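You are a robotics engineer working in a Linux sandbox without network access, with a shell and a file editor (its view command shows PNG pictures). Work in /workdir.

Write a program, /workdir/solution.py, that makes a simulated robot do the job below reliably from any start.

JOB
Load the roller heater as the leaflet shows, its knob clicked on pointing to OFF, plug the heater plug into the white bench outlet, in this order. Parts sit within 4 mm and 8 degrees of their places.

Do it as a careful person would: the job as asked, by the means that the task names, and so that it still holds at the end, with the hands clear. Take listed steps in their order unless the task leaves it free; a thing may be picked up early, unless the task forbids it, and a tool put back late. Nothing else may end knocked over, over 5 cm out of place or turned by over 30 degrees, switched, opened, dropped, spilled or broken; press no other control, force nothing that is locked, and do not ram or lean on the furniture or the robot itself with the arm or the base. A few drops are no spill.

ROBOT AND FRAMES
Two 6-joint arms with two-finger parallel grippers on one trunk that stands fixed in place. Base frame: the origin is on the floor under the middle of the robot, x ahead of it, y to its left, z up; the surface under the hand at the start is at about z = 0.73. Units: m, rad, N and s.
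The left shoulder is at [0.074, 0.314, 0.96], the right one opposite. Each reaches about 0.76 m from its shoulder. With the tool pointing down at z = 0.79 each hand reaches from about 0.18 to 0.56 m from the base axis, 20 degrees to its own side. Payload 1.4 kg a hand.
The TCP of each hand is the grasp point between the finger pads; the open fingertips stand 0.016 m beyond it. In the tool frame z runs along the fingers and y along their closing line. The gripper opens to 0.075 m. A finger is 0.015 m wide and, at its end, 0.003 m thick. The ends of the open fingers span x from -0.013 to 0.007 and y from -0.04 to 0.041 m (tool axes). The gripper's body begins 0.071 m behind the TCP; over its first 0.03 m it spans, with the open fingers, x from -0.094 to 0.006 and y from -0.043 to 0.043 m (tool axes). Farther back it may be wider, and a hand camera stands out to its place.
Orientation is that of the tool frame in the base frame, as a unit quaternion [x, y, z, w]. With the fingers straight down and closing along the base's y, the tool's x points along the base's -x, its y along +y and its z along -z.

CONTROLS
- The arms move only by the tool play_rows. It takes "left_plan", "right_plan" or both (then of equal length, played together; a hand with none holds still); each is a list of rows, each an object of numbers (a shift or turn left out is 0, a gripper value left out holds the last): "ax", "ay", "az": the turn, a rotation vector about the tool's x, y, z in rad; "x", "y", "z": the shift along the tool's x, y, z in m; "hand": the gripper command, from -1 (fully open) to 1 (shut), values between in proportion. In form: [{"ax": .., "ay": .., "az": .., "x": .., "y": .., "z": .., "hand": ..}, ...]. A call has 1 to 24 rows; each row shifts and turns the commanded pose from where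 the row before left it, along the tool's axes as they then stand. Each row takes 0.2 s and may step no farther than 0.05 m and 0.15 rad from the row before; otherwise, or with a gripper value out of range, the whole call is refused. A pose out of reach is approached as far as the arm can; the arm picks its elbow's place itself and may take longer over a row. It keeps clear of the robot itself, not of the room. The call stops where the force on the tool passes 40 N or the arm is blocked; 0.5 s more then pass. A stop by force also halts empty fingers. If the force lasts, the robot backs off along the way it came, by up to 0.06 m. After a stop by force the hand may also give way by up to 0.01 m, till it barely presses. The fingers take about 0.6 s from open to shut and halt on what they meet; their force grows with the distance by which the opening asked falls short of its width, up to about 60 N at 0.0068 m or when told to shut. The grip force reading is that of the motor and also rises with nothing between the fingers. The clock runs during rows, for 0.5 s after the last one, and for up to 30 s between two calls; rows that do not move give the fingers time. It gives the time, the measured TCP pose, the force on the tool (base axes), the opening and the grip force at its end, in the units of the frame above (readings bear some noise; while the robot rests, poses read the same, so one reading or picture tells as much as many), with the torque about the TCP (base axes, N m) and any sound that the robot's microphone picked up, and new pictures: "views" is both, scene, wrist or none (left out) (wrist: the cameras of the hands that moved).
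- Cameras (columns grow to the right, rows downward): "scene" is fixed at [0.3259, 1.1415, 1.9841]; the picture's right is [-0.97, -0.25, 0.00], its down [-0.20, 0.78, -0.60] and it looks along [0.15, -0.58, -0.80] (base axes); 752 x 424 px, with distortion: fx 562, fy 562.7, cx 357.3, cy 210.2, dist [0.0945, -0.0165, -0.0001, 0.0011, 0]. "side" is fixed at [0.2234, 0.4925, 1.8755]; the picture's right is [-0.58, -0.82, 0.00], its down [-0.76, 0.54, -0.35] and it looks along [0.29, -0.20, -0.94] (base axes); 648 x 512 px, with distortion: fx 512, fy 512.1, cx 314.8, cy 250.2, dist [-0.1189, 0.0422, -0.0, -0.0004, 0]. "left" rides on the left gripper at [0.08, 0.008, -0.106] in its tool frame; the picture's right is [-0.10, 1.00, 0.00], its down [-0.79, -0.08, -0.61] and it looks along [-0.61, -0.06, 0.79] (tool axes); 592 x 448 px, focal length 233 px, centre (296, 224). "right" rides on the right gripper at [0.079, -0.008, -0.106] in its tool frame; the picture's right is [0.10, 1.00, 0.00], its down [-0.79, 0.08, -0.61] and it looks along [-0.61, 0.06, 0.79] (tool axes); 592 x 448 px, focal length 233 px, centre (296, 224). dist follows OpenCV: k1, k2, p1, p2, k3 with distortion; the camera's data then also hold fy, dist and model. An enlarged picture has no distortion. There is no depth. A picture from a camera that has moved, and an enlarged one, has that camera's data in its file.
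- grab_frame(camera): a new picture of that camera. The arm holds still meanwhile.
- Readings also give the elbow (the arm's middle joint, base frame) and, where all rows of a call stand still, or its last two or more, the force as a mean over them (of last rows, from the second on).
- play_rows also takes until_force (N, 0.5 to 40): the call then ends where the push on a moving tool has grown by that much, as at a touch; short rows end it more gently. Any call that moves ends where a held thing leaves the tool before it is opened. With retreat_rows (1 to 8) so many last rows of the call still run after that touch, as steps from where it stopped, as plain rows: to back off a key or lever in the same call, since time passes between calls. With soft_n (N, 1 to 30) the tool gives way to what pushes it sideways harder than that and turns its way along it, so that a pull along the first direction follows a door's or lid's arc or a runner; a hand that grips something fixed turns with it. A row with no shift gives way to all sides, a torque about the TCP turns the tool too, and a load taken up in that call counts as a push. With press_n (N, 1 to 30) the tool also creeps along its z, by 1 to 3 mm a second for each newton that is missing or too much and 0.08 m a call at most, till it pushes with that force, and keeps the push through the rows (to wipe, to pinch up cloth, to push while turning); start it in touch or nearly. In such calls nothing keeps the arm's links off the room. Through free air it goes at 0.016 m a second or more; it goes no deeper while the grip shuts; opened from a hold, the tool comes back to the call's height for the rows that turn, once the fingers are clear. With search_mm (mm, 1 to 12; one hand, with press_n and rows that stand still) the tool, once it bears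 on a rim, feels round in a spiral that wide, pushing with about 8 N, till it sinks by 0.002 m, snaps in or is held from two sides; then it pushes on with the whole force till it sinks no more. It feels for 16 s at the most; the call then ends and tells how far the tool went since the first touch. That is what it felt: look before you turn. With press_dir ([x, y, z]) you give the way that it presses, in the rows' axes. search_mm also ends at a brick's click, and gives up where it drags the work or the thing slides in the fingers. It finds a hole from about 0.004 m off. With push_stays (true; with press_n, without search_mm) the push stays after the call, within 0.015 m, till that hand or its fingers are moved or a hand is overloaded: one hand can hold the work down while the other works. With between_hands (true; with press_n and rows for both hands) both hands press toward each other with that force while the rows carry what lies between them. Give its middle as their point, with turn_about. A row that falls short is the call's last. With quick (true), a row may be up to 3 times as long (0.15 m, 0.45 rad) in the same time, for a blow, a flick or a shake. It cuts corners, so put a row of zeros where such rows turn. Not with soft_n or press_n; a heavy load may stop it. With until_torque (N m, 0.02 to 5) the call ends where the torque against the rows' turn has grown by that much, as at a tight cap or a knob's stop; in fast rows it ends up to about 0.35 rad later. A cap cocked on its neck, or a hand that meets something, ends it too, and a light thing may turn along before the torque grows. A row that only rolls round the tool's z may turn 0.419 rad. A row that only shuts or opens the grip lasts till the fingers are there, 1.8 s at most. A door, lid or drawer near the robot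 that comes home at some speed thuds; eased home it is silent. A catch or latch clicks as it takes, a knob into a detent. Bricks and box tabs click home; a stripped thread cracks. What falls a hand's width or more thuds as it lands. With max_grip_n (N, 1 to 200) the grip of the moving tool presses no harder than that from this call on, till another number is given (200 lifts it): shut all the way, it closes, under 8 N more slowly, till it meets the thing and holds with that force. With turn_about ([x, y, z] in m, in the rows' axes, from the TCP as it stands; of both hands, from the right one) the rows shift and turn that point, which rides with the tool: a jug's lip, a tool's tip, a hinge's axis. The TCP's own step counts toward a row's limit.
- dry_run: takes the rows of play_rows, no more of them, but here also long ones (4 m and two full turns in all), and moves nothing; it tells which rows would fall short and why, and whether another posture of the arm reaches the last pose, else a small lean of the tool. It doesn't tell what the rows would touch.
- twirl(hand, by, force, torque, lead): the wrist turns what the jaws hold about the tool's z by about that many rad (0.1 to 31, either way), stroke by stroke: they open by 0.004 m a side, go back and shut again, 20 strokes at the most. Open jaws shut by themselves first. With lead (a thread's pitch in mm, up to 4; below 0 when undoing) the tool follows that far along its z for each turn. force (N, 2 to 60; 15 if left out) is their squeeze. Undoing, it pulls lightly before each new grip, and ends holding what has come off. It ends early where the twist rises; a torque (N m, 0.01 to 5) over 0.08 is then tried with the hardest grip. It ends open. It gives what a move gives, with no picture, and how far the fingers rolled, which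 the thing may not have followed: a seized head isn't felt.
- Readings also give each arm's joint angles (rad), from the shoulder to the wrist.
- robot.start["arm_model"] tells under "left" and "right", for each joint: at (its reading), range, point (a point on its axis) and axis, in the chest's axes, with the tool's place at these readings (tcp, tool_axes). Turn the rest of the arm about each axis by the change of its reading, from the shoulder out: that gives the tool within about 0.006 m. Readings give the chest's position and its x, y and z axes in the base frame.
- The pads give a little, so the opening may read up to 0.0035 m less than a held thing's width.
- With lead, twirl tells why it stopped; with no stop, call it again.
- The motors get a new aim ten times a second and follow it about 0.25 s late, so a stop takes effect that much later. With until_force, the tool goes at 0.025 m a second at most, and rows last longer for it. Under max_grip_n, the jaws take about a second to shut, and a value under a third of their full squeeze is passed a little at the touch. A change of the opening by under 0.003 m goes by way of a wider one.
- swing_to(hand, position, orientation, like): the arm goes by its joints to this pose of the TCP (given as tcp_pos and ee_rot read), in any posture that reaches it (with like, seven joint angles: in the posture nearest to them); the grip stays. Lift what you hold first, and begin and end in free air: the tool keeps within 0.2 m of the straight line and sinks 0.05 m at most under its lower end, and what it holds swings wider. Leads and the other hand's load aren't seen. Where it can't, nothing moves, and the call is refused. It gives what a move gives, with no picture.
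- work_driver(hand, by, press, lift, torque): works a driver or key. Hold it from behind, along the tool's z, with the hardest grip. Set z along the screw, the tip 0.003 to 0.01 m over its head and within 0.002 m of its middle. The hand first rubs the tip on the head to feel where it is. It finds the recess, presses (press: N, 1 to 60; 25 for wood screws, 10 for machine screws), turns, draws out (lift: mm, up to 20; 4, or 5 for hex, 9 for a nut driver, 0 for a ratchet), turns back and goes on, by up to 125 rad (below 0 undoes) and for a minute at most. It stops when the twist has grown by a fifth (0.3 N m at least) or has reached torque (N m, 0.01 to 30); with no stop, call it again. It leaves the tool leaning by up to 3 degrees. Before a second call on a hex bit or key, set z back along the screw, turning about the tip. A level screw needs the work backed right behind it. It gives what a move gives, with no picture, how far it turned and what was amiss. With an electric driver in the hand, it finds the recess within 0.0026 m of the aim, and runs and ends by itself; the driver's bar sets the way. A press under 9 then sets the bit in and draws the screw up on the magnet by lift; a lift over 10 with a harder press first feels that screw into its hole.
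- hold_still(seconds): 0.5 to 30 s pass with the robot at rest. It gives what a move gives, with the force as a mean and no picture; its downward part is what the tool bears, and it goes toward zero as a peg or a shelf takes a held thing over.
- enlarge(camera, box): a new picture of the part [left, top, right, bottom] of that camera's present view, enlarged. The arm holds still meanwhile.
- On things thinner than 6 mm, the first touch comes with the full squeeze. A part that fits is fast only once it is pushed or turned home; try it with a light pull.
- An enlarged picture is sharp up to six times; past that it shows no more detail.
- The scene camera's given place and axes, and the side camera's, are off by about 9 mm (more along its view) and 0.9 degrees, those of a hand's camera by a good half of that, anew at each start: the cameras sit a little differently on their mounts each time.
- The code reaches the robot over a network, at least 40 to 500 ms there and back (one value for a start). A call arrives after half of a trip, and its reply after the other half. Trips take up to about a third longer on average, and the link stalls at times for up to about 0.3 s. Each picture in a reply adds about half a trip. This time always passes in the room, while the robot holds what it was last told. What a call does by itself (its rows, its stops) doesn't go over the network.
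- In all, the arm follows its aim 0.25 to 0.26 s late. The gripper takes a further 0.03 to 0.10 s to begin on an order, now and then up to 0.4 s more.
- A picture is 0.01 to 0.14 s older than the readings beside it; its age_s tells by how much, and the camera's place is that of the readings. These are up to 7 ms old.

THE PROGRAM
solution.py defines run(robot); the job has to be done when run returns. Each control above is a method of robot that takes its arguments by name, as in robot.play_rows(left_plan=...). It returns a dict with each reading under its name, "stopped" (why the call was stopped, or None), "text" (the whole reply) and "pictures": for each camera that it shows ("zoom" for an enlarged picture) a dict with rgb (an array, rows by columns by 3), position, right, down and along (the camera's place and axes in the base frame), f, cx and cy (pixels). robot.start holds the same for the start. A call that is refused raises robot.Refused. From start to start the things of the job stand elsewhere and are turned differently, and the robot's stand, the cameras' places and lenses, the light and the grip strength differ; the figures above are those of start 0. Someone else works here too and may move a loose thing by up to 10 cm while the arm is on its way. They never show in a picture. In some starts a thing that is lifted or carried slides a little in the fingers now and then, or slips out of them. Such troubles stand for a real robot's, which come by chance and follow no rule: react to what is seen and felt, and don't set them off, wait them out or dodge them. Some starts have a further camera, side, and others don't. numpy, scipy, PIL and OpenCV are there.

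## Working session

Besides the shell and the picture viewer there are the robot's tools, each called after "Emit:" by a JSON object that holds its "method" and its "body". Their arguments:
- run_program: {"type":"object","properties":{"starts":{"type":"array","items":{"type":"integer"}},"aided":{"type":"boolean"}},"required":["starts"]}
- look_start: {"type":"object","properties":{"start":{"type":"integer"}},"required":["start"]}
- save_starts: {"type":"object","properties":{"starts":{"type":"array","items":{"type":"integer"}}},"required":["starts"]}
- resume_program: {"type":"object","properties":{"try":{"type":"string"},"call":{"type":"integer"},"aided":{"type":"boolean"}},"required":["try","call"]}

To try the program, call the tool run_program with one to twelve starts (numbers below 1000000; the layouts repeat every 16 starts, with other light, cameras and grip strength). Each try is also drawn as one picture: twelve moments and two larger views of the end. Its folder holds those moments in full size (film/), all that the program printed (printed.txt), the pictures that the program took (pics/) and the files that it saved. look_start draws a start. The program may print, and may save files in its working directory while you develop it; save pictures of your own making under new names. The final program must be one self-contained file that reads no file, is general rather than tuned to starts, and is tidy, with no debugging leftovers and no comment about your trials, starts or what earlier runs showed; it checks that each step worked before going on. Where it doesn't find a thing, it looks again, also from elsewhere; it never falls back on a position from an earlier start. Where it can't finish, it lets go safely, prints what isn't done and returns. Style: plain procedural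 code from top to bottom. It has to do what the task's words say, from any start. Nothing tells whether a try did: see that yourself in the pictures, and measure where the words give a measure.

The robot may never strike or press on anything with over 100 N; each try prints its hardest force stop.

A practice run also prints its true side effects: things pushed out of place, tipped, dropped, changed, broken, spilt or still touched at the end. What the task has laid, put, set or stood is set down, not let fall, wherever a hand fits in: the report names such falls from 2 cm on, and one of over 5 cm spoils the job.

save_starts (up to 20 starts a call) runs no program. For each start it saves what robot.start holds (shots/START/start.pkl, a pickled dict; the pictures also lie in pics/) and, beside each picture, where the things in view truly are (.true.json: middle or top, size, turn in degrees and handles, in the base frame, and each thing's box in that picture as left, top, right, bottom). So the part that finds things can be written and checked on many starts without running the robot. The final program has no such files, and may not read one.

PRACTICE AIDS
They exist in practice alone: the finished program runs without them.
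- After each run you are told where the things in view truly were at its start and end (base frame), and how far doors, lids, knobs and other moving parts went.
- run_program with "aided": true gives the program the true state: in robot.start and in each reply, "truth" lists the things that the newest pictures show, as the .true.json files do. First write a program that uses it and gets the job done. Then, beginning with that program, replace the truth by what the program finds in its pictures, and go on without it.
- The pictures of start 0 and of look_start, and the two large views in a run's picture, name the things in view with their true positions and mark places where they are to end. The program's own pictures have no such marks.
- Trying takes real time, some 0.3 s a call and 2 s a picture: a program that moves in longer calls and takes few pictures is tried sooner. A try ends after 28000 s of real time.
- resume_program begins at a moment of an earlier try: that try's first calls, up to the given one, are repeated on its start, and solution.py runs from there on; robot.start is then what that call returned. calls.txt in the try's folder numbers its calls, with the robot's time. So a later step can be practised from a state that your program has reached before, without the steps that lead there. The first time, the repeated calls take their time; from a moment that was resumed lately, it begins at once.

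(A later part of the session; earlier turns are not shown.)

```bash
cd /workdir; echo "--0"; cut -c1-200 runs/016_start0/log.txt; echo "--9"; tail -22 runs/016_start9/log.txt | cut -c1-200; echo "--2"; sed -n '/load_part knob/,$p' runs/016_start2/log.txt | cut -c1-260;  echo "--13"; sed -n '/load_part knob/,$p' runs/016_start13/log.txt | cut -c1-260
```

```text
--0
   0.0 #0 c1 no way left [0.25 0.52 0.98]
   0.0 #0 c1 survey False ['large', 'medium', 'small', 'pot', 'knob', 'cover', 'outlet', 'plug']
   0.0 #0 c1 search ['large', 'medium', 'small', 'pot', 'knob', 'cover', 'outlet', 'plug'] left (0.38, 0.08) 25
   5.2 #1 c2 no way left [0.38 0.07 0.95]
   5.2 #1 c2 search ['large', 'medium', 'small', 'pot', 'knob', 'cover', 'outlet', 'plug'] left (0.7, 0.1) 25
   5.2 #1 c2 no way left [0.57 0.07 0.92]
   5.2 #1 c2 search ['large', 'medium', 'small', 'pot', 'knob', 'cover', 'outlet', 'plug'] left (0.72, 0.3) 25
   5.2 #1 c2 no way left [0.63 0.25 0.95]
   5.2 #1 c2 search ['large', 'medium', 'small', 'pot', 'knob', 'cover', 'outlet', 'plug'] left (0.38, 0.33) 25
   5.2 #1 c3 no way left [0.39 0.32 0.94]
   5.2 #1 c3 search ['large', 'medium', 'small', 'pot', 'knob', 'cover', 'outlet', 'plug'] left (0.44, 0.62) 25
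   5.2 #1 c3 no way left [0.44 0.6  0.96]
   5.2 #1 c3 search ['large', 'medium', 'small', 'pot', 'knob', 'cover', 'outlet', 'plug'] left (0.64, 0.68) 25
   5.2 #1 c4 no way left [0.6  0.59 0.93]
   5.2 #1 c4 search ['large', 'medium', 'small', 'pot', 'knob', 'cover', 'outlet', 'plug'] right (0.4, -0.18) 25
   5.2 #1 c4 no way left [0.25 0.52 0.98]
   5.2 #1 c4 search ['large', 'medium', 'small', 'pot', 'knob', 'cover', 'outlet', 'plug'] right (0.62, -0.17) 25
   5.2 #1 c4 no way left [0.25 0.52 0.98]
   5.2 #1 c4 search ['large', 'medium', 'small', 'pot', 'knob', 'cover', 'outlet', 'plug'] right (0.55, 0.0) 25
   5.2 #1 c4 no way left [0.25 0.52 0.98]
   5.2 #1 c4 search ['large', 'medium', 'small', 'pot', 'knob', 'cover', 'outlet', 'plug'] right (0.33, 0.02) 25
   5.2 #1 c5 no way left [0.25 0.52 0.98]
   5.2 #1 c5 search ['large', 'medium', 'small', 'pot', 'knob', 'cover', 'outlet', 'plug'] left (0.38, 0.08) -25
   5.2 #1 c5 no way left [0.37 0.07 0.95]
   5.2 #1 c5 search ['large', 'medium', 'small', 'pot', 'knob', 'cover', 'outlet', 'plug'] left (0.7, 0.1) -25
   5.2 #1 c5 no way left [0.62 0.16 0.91]
   5.2 #1 c5 search ['large', 'medium', 'small', 'pot', 'knob', 'cover', 'outlet', 'plug'] left (0.72, 0.3) -25
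   5.2 #1 c6 no way left [0.59 0.35 0.96]
   5.2 #1 c6 search ['large', 'medium', 'small', 'pot', 'knob', 'cover', 'outlet', 'plug'] left (0.38, 0.33) -25
   5.2 #1 c6 no way left [0.38 0.32 0.94]
   5.2 #1 c6 search ['large', 'medium', 'small', 'pot', 'knob', 'cover', 'outlet', 'plug'] left (0.44, 0.62) -25
   5.2 #1 c6 no way left [0.43 0.61 0.96]
   5.2 #1 c6 search ['large', 'medium', 'small', 'pot', 'knob', 'cover', 'outlet', 'plug'] left (0.64, 0.68) -25
   5.2 #1 c7 no way left [0.55 0.66 0.93]
   5.2 #1 c7 search ['large', 'medium', 'small', 'pot', 'knob', 'cover', 'outlet', 'plug'] right (0.4, -0.18) -25
   5.2 #1 c7 no way left [0.25 0.52 0.98]
   5.2 #1 c7 search ['large', 'medium', 'small', 'pot', 'knob', 'cover', 'outlet', 'plug'] right (0.62, -0.17) -25
   5.2 #1 c7 no way left [0.25 0.52 0.98]
   5.2 #1 c7 search ['large', 'medium', 'small', 'pot', 'knob', 'cover', 'outlet', 'plug'] right (0.55, 0.0) -25
   5.2 #1 c8 no way left [0.25 0.52 0.98]
   5.2 #1 c8 search ['large', 'medium', 'small', 'pot', 'knob', 'cover', 'outlet', 'plug'] right (0.33, 0.02) -25
   5.2 #1 c8 no way left [0.25 0.52 0.98]
   5.2 #1 c8 search ['large', 'medium', 'small', 'pot', 'knob', 'cover', 'outlet', 'plug'] left (0.38, 0.08) 0
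   5.2 #1 c8 no way left [0.39 0.06 0.96]
   5.2 #1 c8 search ['large', 'medium', 'small', 'pot', 'knob', 'cover', 'outlet', 'plug'] left (0.7, 0.1) 0
   5.2 #1 c9 no way left [0.59 0.12 0.99]
   5.2 #1 c9 search ['large', 'medium', 'small', 'pot', 'knob', 'cover', 'outlet', 'plug'] left (0.72, 0.3) 0
   5.2 #1 c9 no way left [0.63 0.29 0.97]
   5.2 #1 c9 search ['large', 'medium', 'small', 'pot', 'knob', 'cover', 'outlet', 'plug'] left (0.38, 0.33) 0
   5.2 #1 c10 no way left [0.42 0.33 0.95]
   5.2 #1 c10 search ['large', 'medium', 'small', 'pot', 'knob', 'cover', 'outlet', 'plug'] left (0.44, 0.62) 0
   5.2 #1 c10 no way left [0.44 0.61 0.96]
   5.2 #1 c10 search ['large', 'medium', 'small', 'pot', 'knob', 'cover', 'outlet', 'plug'] left (0.64, 0.68) 0
   5.2 #1 c10 no way left [0.56 0.62 0.96]
   5.2 #1 c10 search ['large', 'medium', 'small', 'pot', 'knob', 'cover', 'outlet', 'plug'] right (0.4, -0.18) 0
   5.2 #1 c11 no way left [0.25 0.52 0.98]
   5.2 #1 c11 search ['large', 'medium', 'small', 'pot', 'knob', 'cover', 'outlet', 'plug'] right (0.62, -0.17) 0
   5.2 #1 c11 no way left [0.25 0.52 0.98]
   5.2 #1 c11 search ['large', 'medium', 'small', 'pot', 'knob', 'cover', 'outlet', 'plug'] right (0.55, 0.0) 0
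   5.2 #1 c12 no way left [0.25 0.52 0.98]
   5.2 #1 c12 search ['large', 'medium', 'small', 'pot', 'knob', 'cover', 'outlet', 'plug'] right (0.33, 0.02) 0
   5.2 #1 c12 no way left [0.25 0.52 0.98]
   5.2 #1 c12 loaded False
   5.2 #1 c12 end
--9
 244.6 #143 c36 sits 0.7903 [-0.82 -0.52  0.53  2.44  6.77 -0.31]
 244.6 #143 c36 load_part large -5.66
 244.6 #143 c41 relay -1.4855 right
 244.6 #143 c42 approach right large [ 549.06 -239.21  730.46] -0.0882 33.9676
 260.6 #147 c42 hover 0.9839 [-0.06 -1.54 -0.35]
 264.0 #149 c42 settle right 0 [-0.51 -0.28 -3.02 -0.57  5.61 -0.24]
 265.6 #150 c42 settle right 1 [ 0.56 -0.17 -1.36 -0.11 -0.61  0.05]
 267.2 #151 c42 grip 35.6 37.4 [ 0.29 -0.15  1.33 -1.49 -3.89 -1.35]
 267.2 #151 c42 tool_for -0.0507
 273.3 #154 c43 load 0.9111 [ -0.13   0.04  -0.34   1.85 -11.1   -1.18] 35.6
 275.4 #155 c43 settle right 0 [ 0.19  1.62 -2.58  1.82  1.55 -0.55]
 276.8 #156 c43 set down [ 0.71 -0.52  0.78  1.51 -2.85  0.26] [-0.6 -0.3  0. ]
 279.4 #158 c44 load_part large -1.4855
 279.4 #158 c45 approach left large [390. 100. 730.] -1.4855 34.0
 294.6 #163 c45 hover 0.9839 [ 0.18 -1.17  0.83]
 298.3 #165 c45 settle left 0 [-1.6  -0.36 -2.77  4.57 -0.2  -5.54]
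 299.9 #166 c45 grip 36.7 37.4 [ 1.82  0.37  2.17 -0.5  -4.02  4.83]
 299.9 #166 c45 tool_for -1.1024
 302.8 #167 c46   text: heard: thud | stopped in row 11 (left hand): the held thing left the tool; the commanded pose is now the measured one
 302.8 #167 c46 resync left stopped in row 11 (left hand): the held thing left the tool; the commanded pose is now the measured one True [ 3.  -1.2  0.8]
 302.8 #167 c46 loaded False
 302.8 #167 c46 end
--2
 699.4 #357 c70 load_part knob -3.0053
 699.4 #357 c72 relay -1.0164 left
 699.4 #357 c72 approach left knob [470.78 448.72 729.  ] -0.7804 19.9929
 707.2 #360 c73 hover 0.9853 [ 0.77 -0.56 -1.02]
 712.0 #362 c73 settle left 0 [-0.9  -0.78 -3.1  -4.77 16.32  6.82]
 713.8 #363 c73 settle left 1 [ 0.08 -0.17 -1.71  0.45  8.04 -0.27]
 715.9 #364 c73 grip 28.7 30.0 [-1.    0.23 -0.68 -0.37 -1.88  0.63]
 715.9 #364 c73 tool_for -0.4783
 721.1 #367 c73 load 1.0 [-0.52 -0.21 -1.51 -5.94  5.37  1.55] 28.7
 723.9 #368 c73 settle left 0 [ 0.7  -0.65 -1.31 -3.29  7.99 -1.5 ]
 725.5 #369 c73 set down [ -0.84   0.58  -0.13   3.29 -12.59   1.51] [-0.4  0.1  3.5]
 729.1 #371 c73 load_part knob -1.0164
 729.1 #371 c73 approach left knob [410. 300. 730.] -1.0164 20.0
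 736.4 #374 c74 hover 0.9706 [-1.91 -1.68 -1.96]
 741.3 #376 c74 settle left 0 [ 0.11 -0.73 -0.31 -5.73 12.18  1.43]
 743.0 #377 c74 grip 28.4 30.0 [ -0.4    0.84  -0.18   6.49 -14.86  -0.95]
 743.0 #377 c74 tool_for -0.436
 751.7 #381 c75 load 0.9091 [-0.54 -0.04 -1.55  4.16  1.54  1.99] 28.4
 751.7 #381 c75 heater 0.931 [ 0.77  0.76 -0.1  -2.07 -0.14  2.17]
 753.5 #382 c75 settle left 0 [ 1.48 -1.41 -2.7  -3.3  12.26  3.52]
 755.4 #383 c75 settle left 1 [ 0.08  0.27 -0.29  0.78  7.06 -0.06]
 759.3 #384 c75   text: the left tool went since the first touch: [-0.0007, 0.0002, -0.001] | stopped in row 4 (left hand): it sank and bears again, or is held from two sides; the commanded pose is now the measured one
 759.3 #384 c75 resync left stopped in row 4 (left hand): it sank and bears again, or is held from two sides; the commanded pose is now the measured one False [ 1.8 -1.   0.7]
 759.3 #384 c75 felt [-0.51 -0.03  0.05 -2.76 -7.56 -1.74] [ 1.8 -1.   0.7]
 763.5 #388 c75 heater 0.9437 [ 0.8   0.15 -0.02 -0.84  0.6  -0.19]
 763.5 #388 c75 sits 0.9412 [ 0.03  0.36 -0.72 -2.   -0.41  6.8 ]
 763.5 #388 c75 load_part pot -0.8783
 763.5 #388 c76 approach left pot [483.19 655.42 729.68] -0.8783 46.0344
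 772.3 #390 c76 renew [ 0.09 -1.41 -1.27 -2.12 -7.    2.13]
 773.3 #391 c76 renewed [-0.16 -1.73 -0.67 -5.43 -3.5   1.68]
 774.7 #393 c77 hover 0.9577 [ 0.19  0.82 -0.12]
 779.3 #395 c77 settle left 0 [-1.84  0.94 -5.19  1.06  5.95  0.7 ]
 780.9 #396 c77 settle left 1 [-0.96  0.08 -0.91 -2.56  7.37 -2.41]
 782.7 #397 c77 grip 38.7 40.0 [ 0.48 -0.08 -0.28  2.66 -5.46  0.95]
 782.7 #397 c77 tool_for -0.5537
 792.7 #401 c77 load 0.6786 [-0.68  0.26  1.52 -0.86 25.74  0.93] 38.7
 792.7 #401 c77 heater 0.8286 [ 0.12  0.46  0.7  -0.24  1.36 -0.95]
 794.6 #402 c77 settle left 0 [-0.47 -0.19 -0.39  3.13 -7.16 -0.11]
 814.2 #403 c77   text: the left tool went since the first touch: [0.0006, 0.0005, -0.0004]
 814.2 #403 c77 resync left None False [-2.3  3.   6.3]
 814.2 #403 c77 felt [  2.52  -1.23  -2.78  16.71 -90.42  29.5 ] [-2.3  3.   6.3]
 817.2 #405 c77 resync left None True [ 0.   0.3 -1.1]
 818.6 #407 c77 heater 0.8148 [ 0.95 -1.66  1.08 -0.42 -0.   -1.56]
 818.6 #407 c78 sits 0.3947 [ 0.31 -0.33 -0.26  1.33  3.87 -0.21]
 818.6 #407 c79 load_part pot -1.4656
 818.6 #407 c80 approach left pot [611.8   91.29 750.87] -1.4656 46.0001
 824.2 #408 c80 renew [  1.61  -6.97  15.23 -26.36 -16.11 -15.1 ]
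 825.2 #409 c80 renewed [-0.68 -2.97  3.63 -7.61 -6.78 -6.16]
 826.5 #411 c81 hover 0.7368 [2.04 0.48 0.6 ]
 830.6 #413 c81 settle left 0 [ 1.66  1.89 -2.34  5.14  5.91  7.57]
 832.5 #414 c81 settle left 1 [ 0.07  0.71 -1.84  2.07  1.45  1.37]
 834.2 #415 c81 grip 38.6 40.0 [-0.21  0.66  0.87  7.81  5.01  3.31]
 834.2 #415 c81 tool_for -0.4458
 837.7 #418 c81 load 0.6471 [-1.1  -0.04 -0.29 -3.86 -7.27  3.9 ] 38.6
 837.7 #418 c81 heater 0.8857 [ 0.51  1.01  0.66  0.5   1.78 -0.54]
 839.6 #419 c81 settle left 0 [ 3.03  0.95  0.8  -6.35 -5.12 -1.72]
 841.5 #420 c81 settle left 1 [ 0.26  0.56 -0.55  3.88  0.3  -1.65]
 860.8 #421 c81   text: the left tool went since the first touch: [-0.0017, 0.0021, 0.0012]
 860.8 #421 c81 resync left None False [-1.8 -1.   6.6]
 860.8 #421 c81 felt [  -0.76    2.9     0.46  -56.81 -107.73  -15.32] [-1.8 -1.   6.6]
 863.6 #423 c81 resync left None True [ 0.6 -1.8 -0.5]
 865.0 #425 c81 heater 0.5714 [ 0.27  2.17  0.72 -0.15  0.95  1.52]
 865.0 #425 c81 sits 0.1905 [ 1.57  0.94  4.69 -0.86  8.92 -0.48]
 865.0 #425 c83 load_part pot -1.4656
 865.0 #425 c84 approach left pot [611.8   91.29 750.87] -1.4656 46.0001
 870.5 #426 c84 renew [-0.74 16.22  4.53 43.04 28.35 28.13]
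 871.5 #427 c84 renewed [0.69 2.83 0.83 5.81 6.91 6.12]
 872.9 #429 c84 hover 0.1974 [-0.46 -0.14 -0.12]
 872.9 #429 c84 search ['pot'] left (0.38, 0.08) 25
 878.8 #432 c85 search ['pot'] left (0.7, 0.1) 25
 883.6 #435 c85 search ['pot'] left (0.72, 0.3) 25
 888.3 #438 c86 search ['pot'] left (0.38, 0.33) 25
 893.4 #441 c86 search ['pot'] left (0.44, 0.62) 25
 898.8 #444 c87 search ['pot'] left (0.64, 0.68) 25
 903.5 #447 c88 search ['pot'] right (0.4, -0.18) 25
 913.6 #451 c88 search ['pot'] right (0.62, -0.17) 25
 918.2 #454 c89 search ['pot'] right (0.55, 0.0) 25
 922.8 #457 c89 search ['pot'] right (0.33, 0.02) 25
 927.8 #460 c90 search ['pot'] left (0.38, 0.08) -25
 941.5 #465 c90 search ['pot'] left (0.7, 0.1) -25
 946.7 #468 c91 search ['pot'] left (0.72, 0.3) -25
 951.6 #471 c91 search ['pot'] left (0.38, 0.33) -25
 956.7 #474 c92 search ['pot'] left (0.44, 0.62) -25
 962.3 #477 c92 search ['pot'] left (0.64, 0.68) -25
 966.7 #480 c93 search ['pot'] right (0.4, -0.18) -25
 976.7 #484 c93 search ['pot'] right (0.62, -0.17) -25
 981.2 #487 c94 search ['pot'] right (0.55, 0.0) -25
 985.8 #490 c94 search ['pot'] right (0.33, 0.02) -25
 990.3 #493 c95 search ['pot'] left (0.38, 0.08) 0
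1004.2 #498 c95 search ['pot'] left (0.7, 0.1) 0
1009.2 #501 c96 search ['pot'] left (0.72, 0.3) 0
1013.9 #504 c97 search ['pot'] left (0.38, 0.33) 0
1019.0 #507 c97 search ['pot'] left (0.44, 0.62) 0
1024.6 #510 c98 search ['pot'] left (0.64, 0.68) 0
1029.0 #513 c98 search ['pot'] right (0.4, -0.18) 0
1039.3 #517 c99 search ['pot'] right (0.62, -0.17) 0
1043.9 #520 c100 search ['pot'] right (0.55, 0.0) 0
1048.8 #523 c101 search ['pot'] right (0.33, 0.02) 0
1053.7 #526 c101 loaded False
1053.7 #526 c101 end
--13
 720.0 #342 c70 load_part knob -0.6373
 720.0 #342 c70 approach left knob [382.1  754.26 730.05] -0.6373 24.9925
 727.0 #345 c71 hover 0.9412 [-1.1  -0.84 -0.98]
 732.2 #347 c71 settle left 0 [ -1.04  -1.84  -7.65 -10.66  13.84  -3.09]
 734.0 #348 c71 settle left 1 [ 0.76 -0.17 -2.29 -3.07  3.53  0.53]
 735.9 #349 c71 grip 29.1 30.0 [-1.82 -0.76 -1.62  1.05  0.34  1.19]
 735.9 #349 c71 tool_for -0.3539
 746.5 #353 c71 load 0.881 [ -0.48  -0.12  -1.55  -0.13 -18.68   3.06] 29.1
 746.5 #353 c72 heater 0.9773 [ 0.54  0.3   0.04 -1.24  0.44  1.72]
 748.6 #354 c72 settle left 0 [  1.63  -1.29   0.46 -11.45   7.26   1.67]
 750.5 #355 c72 settle left 1 [-2.91  0.96 -2.79 -2.86  9.12 -0.37]
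 752.5 #356 c72 settle left 2 [-0.41  0.71 -0.69  1.23  1.02  0.28]
 754.5 #357 c72 settle left 3 [ 0.13 -0.43 -0.19  3.77  0.97 -1.35]
 758.3 #358 c72   text: the left tool went since the first touch: [0.001, -0.0011, -0.0107] | heard: snap | stopped in row 4 (left hand): it sank and bears again, or is held from two sides; the commanded pose is now the measured one
 758.3 #358 c72 resync left stopped in row 4 (left hand): it sank and bears again, or is held from two sides; the commanded pose is now the measured one False [ 1.9  0.  -5.7]
 758.3 #358 c72 felt [ 0.01 -0.84  0.59 -2.04  2.59 -2.92] [ 1.9  0.  -5.7]
 762.9 #362 c72 heater 0.9672 [ 0.49 -0.29  0.51 -0.81  0.35  0.9 ]
 762.9 #362 c72 sits 0.9706 [ 0.29 -0.04 -0.32 -1.83 -4.19  3.26]
 762.9 #362 c74 load_part pot -0.9248
 762.9 #362 c76 approach left pot [373.49 489.62 729.84] -0.9248 46.0174
 772.3 #363 c76 renew [ 1.2  -0.6  -0.93  2.63 -5.96 -0.62]
 773.4 #364 c76 renewed [-0.54 -1.92 -2.13 -2.99  1.89 -2.05]
 775.0 #366 c76 hover 0.8421 [-0.23 -0.77  0.46]
 780.0 #368 c76 settle left 0 [-1.3   0.93 -1.34  1.91  4.97  3.92]
 782.0 #369 c76 grip 38.7 40.0 [ 1.37 -0.65  1.06 -3.02 -3.38 -1.36]
 782.0 #369 c76 tool_for -0.4321
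 790.7 #373 c77 load 0.7778 [ -1.77  -0.15   0.76  -0.18 -11.31   0.19] 38.7
 790.7 #373 c77 heater 0.85 [ 0.1   0.85  0.99 -0.4   1.15  2.16]
 792.8 #374 c77 settle left 0 [ 2.13 -1.18  0.58 -4.21 -6.27  0.93]
 794.7 #375 c77 settle left 1 [-1.81  0.17 -1.82 -0.84  4.66  0.83]
 796.6 #376 c77 settle left 2 [-0.6   0.06 -1.91  1.04  4.87  1.67]
 815.8 #377 c77   text: the left tool went since the first touch: [0.0003, -0.0001, 0.0004]
 815.8 #377 c77 resync left None False [-3.8  0.8  5.6]
 815.8 #377 c77 felt [  2.19   0.75  -0.24   8.06 -21.11  18.87] [-3.8  0.8  5.6]
 820.3 #381 c77 heater 0.6364 [-0.18  0.25  1.2  -0.7   0.93  1.54]
 820.3 #381 c77 sits 0.7432 [ 1.56 -0.36  0.66 -0.13 -3.58  0.12]
 820.3 #381 c77 load_part cover -1.7814
 820.3 #381 c77 approach left cover [557.81 624.75 727.66] -1.7814 39.8215
 826.8 #382 c78 renew [ 10.    -0.74 -15.94  -6.11  16.32 -18.99]
 828.0 #383 c78 renewed [ 0.7  -2.33 -2.04 -1.83  3.57 -6.12]
 829.5 #385 c78 hover 0.7647 [23.03 82.32  1.19]
 829.5 #385 c78 approach left cover [580.84 707.07 728.85] -6.3199 55.9054
 837.7 #388 c79 hover 0.7222 [6.27 4.26 0.78]
 837.7 #388 c79 approach left cover [587.11 711.33 729.63] -7.0199 55.6599
 841.9 #391 c80 hover 0.8495 [ 0.45 -0.44  0.32]
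 846.3 #393 c80 settle left 0 [ 3.76 -1.32  4.11  4.95 -8.37 -1.77]
 848.2 #394 c80 settle left 1 [-1.02 -0.28 -1.38  3.75  2.31 -0.99]
 850.1 #395 c80 grip 15.8 15.0 [ 0.65  0.61  3.3   4.25 -0.49  5.19]
 850.1 #395 c80 tool_for -2.8982
 858.8 #399 c80 load 0.7241 [  3.54  -2.11  -1.3  -10.84   1.07  -1.15] 15.8
 858.8 #399 c80 heater 0.6667 [ 0.17  1.11  1.74  0.4   0.15 -0.14]
 861.1 #400 c80 settle left 0 [  2.67   4.18  11.43  18.38 -27.37  -3.42]
 863.2 #401 c80 settle left 1 [-0.35  1.54  2.73 13.97 -8.78  3.29]
 865.2 #402 c80 settle left 2 [ 0.61 -0.36  3.26  1.43 -7.72  3.14]
 867.1 #403 c80 settle left 3 [-0.51 -0.29 -2.49  1.25 -0.7   1.49]
 868.8 #404 c80 lower 0.054 [ 0.13  0.41 56.1  -1.97  0.08 -1.22] [ 0.5 -0.1 -1.4]
 871.8 #405 c80 lower -0.001 [ -0.12   1.05   5.6   -3.13 -15.13  -1.43] [ 0.1 -0.5 -1.7]
 876.6 #409 c80 heater 0.75 [ 0.24  1.13  0.9  -0.03  0.02 -0.01]
 876.6 #409 c81 sits 0.9091 [-1.23 -0.45 -1.82 -6.63  6.16  2.29]
 876.6 #409 c81 loaded True
 876.6 #409 c81 end
```

```bash
cd /workdir; ls; wc -l src/*; cat build.py harness.py; cat src/10_base* src/20_arm* src/25_shapes*
```

```text
H.pkl
build.py
cal.pkl
cal2.pkl
dev.py
devlib.py
ex
harness.py
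hm.py
kin.py
mklay.py
mont.py
old
pics
runs
shots
show.py
solution.py
src
start0
sub.py
t1.py
t10.py
t11.py
t12.py
t13.py
t2.py
t3.py
t4.py
t5.py
t6.py
t7.py
t8.py
t9.py
t9b.py
t9c.py
tmp
truth.pkl
vis.py
   92 src/10_base.py
  105 src/20_arm.py
  100 src/25_shapes.py
  306 src/30_vision.py
  240 src/35_move.py
  121 src/40_calib.py
  149 src/42_find.py
   90 src/44_things.py
  115 src/45_survey.py
   83 src/55_plan.py
  173 src/60_handle.py
   77 src/70_jobs.py
 1651 total
"""build.py EXPERIMENT.py [STATE.pkl]  -> solution.py for practice;  build.py final -> the clean program"""
import sys,glob,re,pickle,base64,zlib
src=''.join(open(f).read() for f in sorted(glob.glob('/workdir/src/*.py')))
if sys.argv[1]=='final':
    out=''.join(l for l in src.splitlines(True) if '#DBG' not in l).rstrip()+'\n'
else:
    out=src.replace('def run(robot):','def run_job(robot):')+open('/workdir/harness.py').read()
    if len(sys.argv)>2:
        d=pickle.load(open(sys.argv[2],'rb'));d={k:d[k] for k in('ARMS','WORLD','n')}
        out+='import base64,zlib\n_S=_pk.loads(zlib.decompress(base64.b64decode(%r)))\n'%base64.b64encode(zlib.compress(pickle.dumps(d)))
        out+='def restore():\n    ARMS.update(_S["ARMS"]);WORLD.update(_S["WORLD"]);_LOG["n"]=_S["n"]\n'
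    out+=open(sys.argv[1]).read()+'''
def run(robot):
    import traceback
    try: experiment(_Spy(robot))
    except Exception: note(traceback.format_exc()); print(traceback.format_exc()[-600:])
    note("end")
'''
compile(out,'solution.py','exec');open('/workdir/solution.py','w').write(out)
# ---- development harness
import pickle as _pk, time as _time
np.set_printoptions(precision=2, suppress=True, linewidth=200)
_LOG = {"t": 0.0, "n": 0, "truth": None}
def note(*a):
    with open("log.txt", "a") as f:
        print("%6.1f #%d c%.0f" % (_LOG["t"], _LOG["n"], _time.process_time()), *[round(float(x), 4) if isinstance(x, (float, np.floating)) else x for x in a], file=f)
def _light(x):
    if isinstance(x, dict): return {k: (np.round(v).astype(np.uint8) if k == "image" else _light(v)) for k, v in x.items()}
    if isinstance(x, list): return [_light(v) for v in x]
    return x
def dump(tag, **data):
    data = _light(data); data.update(ARMS=ARMS, WORLD=WORLD, truth=_LOG["truth"], n=_LOG["n"])
    _pk.dump(data, open("d%04d_%s.pkl" % (_LOG["n"], tag), "wb"))
class _Spy:
    def __init__(self, robot): self._r = robot; self.start = robot.start; self.Refused = robot.Refused
    def __getattr__(self, name):
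        f = getattr(self._r, name)
        def call(**k):
            r = f(**k); _LOG["n"] += 1; _LOG["t"] = r.get("time_s", _LOG["t"]); _LOG["truth"] = r.get("truth", _LOG["truth"]); _LOG["reply"] = r
            extra = [l for l in r["text"].split("\n") if not l.startswith(("left_", "right_", "time_s", "chest", "left joints", "right joints")) and l.strip()]
            if name not in ("grab_frame", "enlarge") and extra: note("  text:", " | ".join(extra)[:330])
            return r
        return call
"""Load the roller heater as its leaflet shows and plug it into the bench outlet.

The arms' readings are several millimetres and degrees off, so both arms are first calibrated by looking at
the heater with their hand cameras. Everything else is found in hand-camera pictures too: first roughly, by
colour in a picture laid flat on a level plane, then exactly, by fitting the edges of a simple model.
Poses are 4 x 4 matrices in the base frame; lengths are in metres and angles in radians.
"""
import cv2
import numpy as np
from scipy.spatial.transform import Rotation

AXES = np.eye(3)
UP = AXES[2]
DEGREE = np.pi / 180
BENCH_Z = 0.73

ARMS = {}     # per hand: commanded pose, latest readings, calibration and what it carries
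WORLD = {}    # what has been found: the heater, the outlet and the loose things


# ---------------------------------------------------------------- geometry

def unit(v):
    v = np.asarray(v, float)
    return v / np.maximum(np.linalg.norm(v, axis=-1, keepdims=True), 1e-12)


def wrapped(angle):
    return (angle + np.pi) % (2 * np.pi) - np.pi


def pose_at(place=(0, 0, 0), turn=(0, 0, 0)):
    pose = np.eye(4)
    pose[:3, :3] = cv2.Rodrigues(np.array(turn, float))[0]
    pose[:3, 3] = place
    return pose


def inverse(pose):
    return np.linalg.inv(pose)


def carried(pose, points):
    """Points given in the frame of one or many poses, in the outer frame."""
    return np.asarray(points, float) @ np.swapaxes(pose[..., :3, :3], -1, -2) + (
        pose[..., None, :3, 3] if np.ndim(points) > 1 else pose[..., :3, 3])


def shifted(pose, shift):
    result = np.array(pose)
    result[..., :3, 3] += shift
    return result


def nudged(pose, change):
    """The pose shifted by change[:3] and turned about its own origin by change[3:], in base axes."""
    result = pose_at(pose[:3, 3] + change[:3], change[3:])
    result[:3, :3] = result[:3, :3] @ pose[:3, :3]
    return result


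def change_to(goal, pose):
    """The change that nudges pose to goal; works on many poses at once."""
    turn = goal[..., :3, :3] @ np.swapaxes(pose[..., :3, :3], -1, -2)
    return np.concatenate([goal[..., :3, 3] - pose[..., :3, 3], Rotation.from_matrix(turn).as_rotvec()], -1)


def yaw_of(pose):
    return np.arctan2(pose[1, 0], pose[0, 0])


def tool_pose(place, heading, pitch, roll=0.0):
    """Fingers down, leaning by pitch toward heading; the hand camera then stands on the far side from it."""
    angles = np.stack(np.broadcast_arrays(heading, np.pi - np.asarray(pitch), roll), -1)
    pose = np.zeros(angles.shape[:-1] + (4, 4))
    pose[..., :3, :3] = Rotation.from_euler("ZYZ", angles).as_matrix()
    pose[..., :3, 3] = place
    pose[..., 3, 3] = 1
    return pose


def combinations(*choices):
    return [grid.ravel() for grid in np.meshgrid(*choices, indexing="ij")]


def straight(start, goal, step=0.03, turn_step=0.1):
    """Poses along the straight way to goal, without the start."""
    change = change_to(goal, start)
    count = int(np.ceil(max(np.linalg.norm(change[:3]) / step, np.linalg.norm(change[3:]) / turn_step, 1e-3)))
    return np.array([nudged(start, change * (k + 1) / count) for k in range(count)])


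# ---------------------------------------------------------------- the arms' kinematics

SHOULDER = {"left": np.array([0.06, 0.3, 0.96]), "right": np.array([0.06, -0.3, 0.96])}
SHOULDER_OUT, UPPER_ARM, FOREARM, FOREARM_BEND, WRIST_LINK = 0.02, 0.264, 0.25224, 0.2402, 0.074
STRAIGHT_ELBOW = np.pi - FOREARM_BEND
TOOL_LENGTH, TOOL_SIDE = 0.1663, 0.044
JOINT_LOW = np.array([-1.45, -1.40, 0.25, -1.45, -1.45, -1.96])
JOINT_HIGH = np.array([1.45, 1.95, 2.75, 1.45, 1.45, 1.96])
LINK_WEIGHTS = np.array([11.8, 9.8, 4.4, 3.9, 6.9])


def chain(hand, joints):
    """The tool's pose and the torque of gravity about each joint, for one or many sets of joint angles."""
    swing, lift, elbow, nod, side, roll = (joints[..., k, None] for k in range(6))
    out = np.cos(swing) * [1, 0, 0] + np.sin(swing) * [0, 1, 0]
    across = np.cos(swing) * [0, 1, 0] - np.sin(swing) * [1, 0, 0]
    fore = elbow - lift - np.pi / 2
    wrist = np.cos(fore - nod) * out + np.sin(fore - nod) * UP
    normal = np.sin(fore - nod) * out - np.cos(fore - nod) * UP
    z = np.cos(side) * wrist + np.sin(side) * across
    sideways = np.cos(side) * across - np.sin(side) * wrist
    x = np.cos(roll) * normal + np.sin(roll) * sideways
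    y = np.cos(roll) * sideways - np.sin(roll) * normal
    at_lift = SHOULDER[hand] + SHOULDER_OUT * out
    at_elbow = at_lift + UPPER_ARM * (np.sin(lift) * out + np.cos(lift) * UP)
    at_nod = at_elbow + FOREARM * (np.cos(fore + FOREARM_BEND) * out + np.sin(fore + FOREARM_BEND) * UP)
    at_side = at_nod + WRIST_LINK * wrist
    tcp = at_side + TOOL_LENGTH * z + TOOL_SIDE * x
    pose = np.zeros(joints.shape[:-1] + (4, 4))
    pose[..., :3, :] = np.stack([x, y, z, tcp], -1)
    pose[..., 3, 3] = 1
    centres = [(at_lift + at_elbow) / 2, (at_elbow + at_nod) / 2, (at_nod + at_side) / 2, at_side + 0.04 * z,
               at_side + 0.07 * z]
    hinges = [(at_lift, across), (at_elbow, -across), (at_nod, across), (at_side, -normal), (at_side, z)]
    torques = np.zeros(joints.shape)
    for k, (place, axis) in enumerate(hinges):
        lever = sum(weight * (centre - place) for weight, centre in zip(LINK_WEIGHTS[k:], centres[k:]))
        torques[..., k + 1] = lever[..., 0] * axis[..., 1] - lever[..., 1] * axis[..., 0]
    return pose, torques


def joints_for(hand, pose):
    """Joint angles for one or many tool poses; beyond reach, those of the stretched arm."""
    x, z = pose[..., :3, 0], pose[..., :3, 2]
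    wrist = pose[..., :3, 3] - TOOL_LENGTH * z - TOOL_SIDE * x - SHOULDER[hand]
    swing = np.arctan2(wrist[..., 1], wrist[..., 0])
    x_out, z_out = (v[..., 0] * np.cos(swing) + v[..., 1] * np.sin(swing) for v in (x, z))
    x_across, z_across = (v[..., 1] * np.cos(swing) - v[..., 0] * np.sin(swing) for v in (x, z))
    side = np.arcsin(np.clip(z_across, -1, 1))
    slope = np.arctan2(z[..., 2], z_out)
    roll = np.arctan2(x_across / np.maximum(np.cos(side), 1e-6), x_out * np.sin(slope) - x[..., 2] * np.cos(slope))
    out = np.hypot(wrist[..., 0], wrist[..., 1]) - SHOULDER_OUT - WRIST_LINK * np.cos(slope)
    height = wrist[..., 2] - WRIST_LINK * np.sin(slope)
    span = np.clip(np.hypot(out, height), 0.02, UPPER_ARM + FOREARM - 1e-9)
    lift = np.pi / 2 - np.arctan2(height, out) - np.arccos(
        (UPPER_ARM ** 2 + span ** 2 - FOREARM ** 2) / (2 * UPPER_ARM * span))
    elbow = np.arccos((UPPER_ARM ** 2 + FOREARM ** 2 - span ** 2) / (2 * UPPER_ARM * FOREARM)) - FOREARM_BEND
    return np.stack([swing, lift, elbow, wrapped(elbow - lift - np.pi / 2 - slope), side, roll], -1)


def joint_errors(hand, joints, errors):
    """True less read joint angles: a fixed offset and a sag under the arm's own weight."""
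    return errors[:6] + errors[6:12] * chain(hand, joints)[1]


def trunk_pose(errors):
    """How the trunk truly stands: a little lower than read, and leaning."""
    chest = pose_at(SHOULDER["left"][2] * UP)
    return nudged(chest, np.r_[0, 0, errors[18:21], 0]) @ inverse(chest)


def true_pose(hand, read, errors=None):
    errors = ARMS[hand]["errors"] if errors is None else errors
    joints = joints_for(hand, read)
    return trunk_pose(errors) @ chain(hand, joints + joint_errors(hand, joints, errors))[0]


def true_joints(hand, pose):
    return joints_for(hand, inverse(trunk_pose(ARMS[hand]["errors"])) @ pose)


def read_joints(hand, pose):
    """What the joints read when the tool truly has this pose."""
    joints = true_joints(hand, pose)
    return joints - joint_errors(hand, joints, ARMS[hand]["errors"])


def joint_room(hand, pose):
    """How far the joint nearest to its limit is from it; below zero out of reach or too near the robot's body."""
    joints = read_joints(hand, pose)
    camera = carried(chain(hand, joints)[0], ARMS[hand]["mount"][:3, 3])
    room = np.minimum(np.minimum(joints - JOINT_LOW, JOINT_HIGH - joints).min(-1),
                      15 * (camera[..., 0] - np.where(camera[..., 2] < 0.88, 0.194, 0.162)))
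    return np.where(true_joints(hand, pose)[..., 2] > STRAIGHT_ELBOW - 0.01, -1.0, room)


def tool_of(hand):
    """The tool's true pose now."""
    return true_pose(hand, ARMS[hand]["read"])


def azimuth(hand, place):
    return np.arctan2(place[1] - SHOULDER[hand][1], place[0] - SHOULDER[hand][0])


# ---------------------------------------------------------------- shapes

# Sections of a finger: height along the tool's z, the x of its back edge, its thickness.
FINGER = [(0.016, -0.005, 0.003), (-0.003, -0.018, 0.005), (-0.058, -0.07, 0.026)]
FINGERTIP = (0.005, 0.0016, 0.016)

# The heater's frame: on the bench under the middle of the dark plate, x to the back row, y away from the knob.
PLATE_X, PLATE_Y, PLATE_Z = 0.0799, 0.1109, 0.04
BODY_X, BODY_Y, BODY_Z, BAND_Z = 0.092, (-0.188, 0.122), 0.0362, 0.0216
WELL, WELL_RADIUS = (0.045, -0.151), 0.0205
SHAFT, SHAFT_TOP = (-0.045, -0.151), 0.048
PEG_TOP = 0.0895
LEAFLET = (0.08, 0.23, 0, BENCH_Z + 0.3, (0.29, 0.2))    # the room that is kept free for its stand
ROWS = {"large": {"x": 0.049, "count": 4, "pitch": 0.055, "peg": 0.0115, "tip": 0.0089},
        "medium": {"x": -0.005, "count": 4, "pitch": 0.055, "peg": 0.0085, "tip": 0.006},
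        "small": {"x": -0.052, "count": 5, "pitch": 0.043, "peg": 0.006, "tip": 0.0035}}
PEGS = [(kind, row["x"], (k - (row["count"] - 1) / 2) * row["pitch"])
        for kind, row in ROWS.items() for k in range(row["count"])]
# Where the foot of each part comes to rest, and how far above that it first meets the heater.
SEAT_Z = {"large": 0.042, "medium": 0.042, "small": 0.042, "knob": BODY_Z, "pot": BAND_Z, "cover": BODY_Z}
ENTRY = {"large": 0.0475, "medium": 0.0475, "small": 0.0475, "knob": 0.012, "pot": 0.015, "cover": 0.068}


def heater_edges(eye):
    plate = rectangle(-PLATE_X, PLATE_X, -PLATE_Y, PLATE_Y, PLATE_Z, 0.006, (24, 16), 1)
    plate[facing(plate, eye), 2] = BODY_Z
    body = rectangle(-BODY_X, BODY_X, *BODY_Y, BODY_Z, 0.015, (28, 16), -1)
    body[facing(body, eye), 2] = BAND_Z
    rows = [plate, body, ring([*WELL, BODY_Z], WELL_RADIUS, 16, 1)]
    for kind, x, y in PEGS:
        rows += [flanks(x, y, ROWS[kind]["peg"], PLATE_Z + 0.012, PEG_TOP - 0.008, eye, 4),
                 ring([x, y, PEG_TOP], ROWS[kind]["tip"], 10)]
    rows = np.vstack(rows)
    pegs = [(x, y, ROWS[kind]["peg"], PLATE_Z, PEG_TOP) for kind, x, y in PEGS]
    return rows[~behind_posts(rows[:, :3], eye, pegs)]


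# Round things, each in a frame at the middle of its foot: radius and height.
ROUND = {"large": (0.0187, 0.062), "medium": (0.0148, 0.062), "small": (0.0118, 0.062),
         "pot": (0.02, 0.044), "knob": (0.015, 0.018)}
POINTER = (0.001, 0.014, 0.0015)


def round_edges(kind, eye):
    radius, height = ROUND[kind]
    top, foot = ring([0, 0, height - 0.0007], radius - 0.0001, 28), ring([0, 0, 0.0003], radius - 0.0001, 28)
    rows = [top[facing(top, eye) == (eye[2] < height)], foot[facing(foot, eye) == (eye[2] > 0)]]
    if kind in ROWS:
        rows.append(flanks(0, 0, radius - 0.0011, 0.008, height - 0.008, eye, 12))
    else:
        rows.append(flanks(0, 0, radius, 0.002, height - 0.002, eye, 8))
    if eye[2] > height + 0.01:
        if kind == "knob":
            rows.append(rectangle(*POINTER[:2], -POINTER[2], POINTER[2], height, 0.0005, (2, 10), -1))
        else:
            rows.append(ring([0, 0, height], 0.0166, 32, -1) if kind == "pot" else ring([0, 0, height], 0.004, 10, -1))
    return np.vstack(rows)


# The cover's frame is at the middle of its foot, with y along the handle: half sizes of the box and the handle.
COVER, HANDLE = (0.0838, 0.1146, 0.0402), (0.0075, 0.0348, 0.009)
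HANDLE_Z = 2 * COVER[2] + HANDLE[2]


def cover_edges(eye):
    return np.vstack([box_outline((0, 0, COVER[2]), COVER, 0.0045, eye, (16, 20, 8)),
                      box_outline((0, 0, HANDLE_Z), HANDLE, 0.003, eye, (4, 14, 4))])


# The frames of the outlet and the plug meet when it is plugged in: z out of the outlet, x toward the round pin.
OUTLET_Z, OUTLET_PLATE, OUTLET_BASE, OUTLET_RING = 0.036, 0.04, 0.06, 0.025
ROUND_PIN, BLADES = (0.0079, 0.0), [(-0.004, -0.00635), (-0.004, 0.00635)]
PLUG = (0.0137, 0.0125, 0.0149)    # half sizes of the body
PIN_LENGTH, BLADE_LENGTH = 0.021, 0.016


def outlet_edges(eye):
    return np.vstack([ring([0, 0, 0], OUTLET_RING, 32, 1), ring([*ROUND_PIN, 0], 0.0028, 12, 1),
                      box_outline((0, 0, -0.004), (OUTLET_PLATE, OUTLET_PLATE, 0.004), 0.002, eye, (10, 10, 1))] +
                     [rectangle(x - 0.0038, x + 0.0038, y - 0.0013, y + 0.0013, 0, 0.0002, (1, 5), 1)
                      for x, y in BLADES])


def plug_edges(eye):
    body = box_outline((0, 0, PLUG[2]), PLUG, 0.0029, eye, (10, 10, 10), 1)
    pins = np.vstack([flanks(*ROUND_PIN, 0.0024, 0.002 - PIN_LENGTH, -0.001, eye, 8)] +
                     [box_outline((*blade, -BLADE_LENGTH / 2), (0.0033, 0.0007, BLADE_LENGTH / 2), 0.0002, eye, (2, 0, 4))
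                      for blade in BLADES])
    sight = np.linspace(0, 0.04, 20)[:, None, None] * unit(eye - pins[:, :3]) + pins[:, :3]
    return np.vstack([body, pins[~(np.abs(sight - (0, 0, PLUG[2])) < PLUG).all(2).any(0)]])


COUNTS = {"large": 4, "medium": 4, "small": 5, "pot": 1, "knob": 1, "cover": 1, "outlet": 1, "plug": 1}


def model_of(kind):
    return {"cover": cover_edges, "outlet": outlet_edges, "plug": plug_edges}.get(
        kind, lambda eye: round_edges(kind, eye))
```

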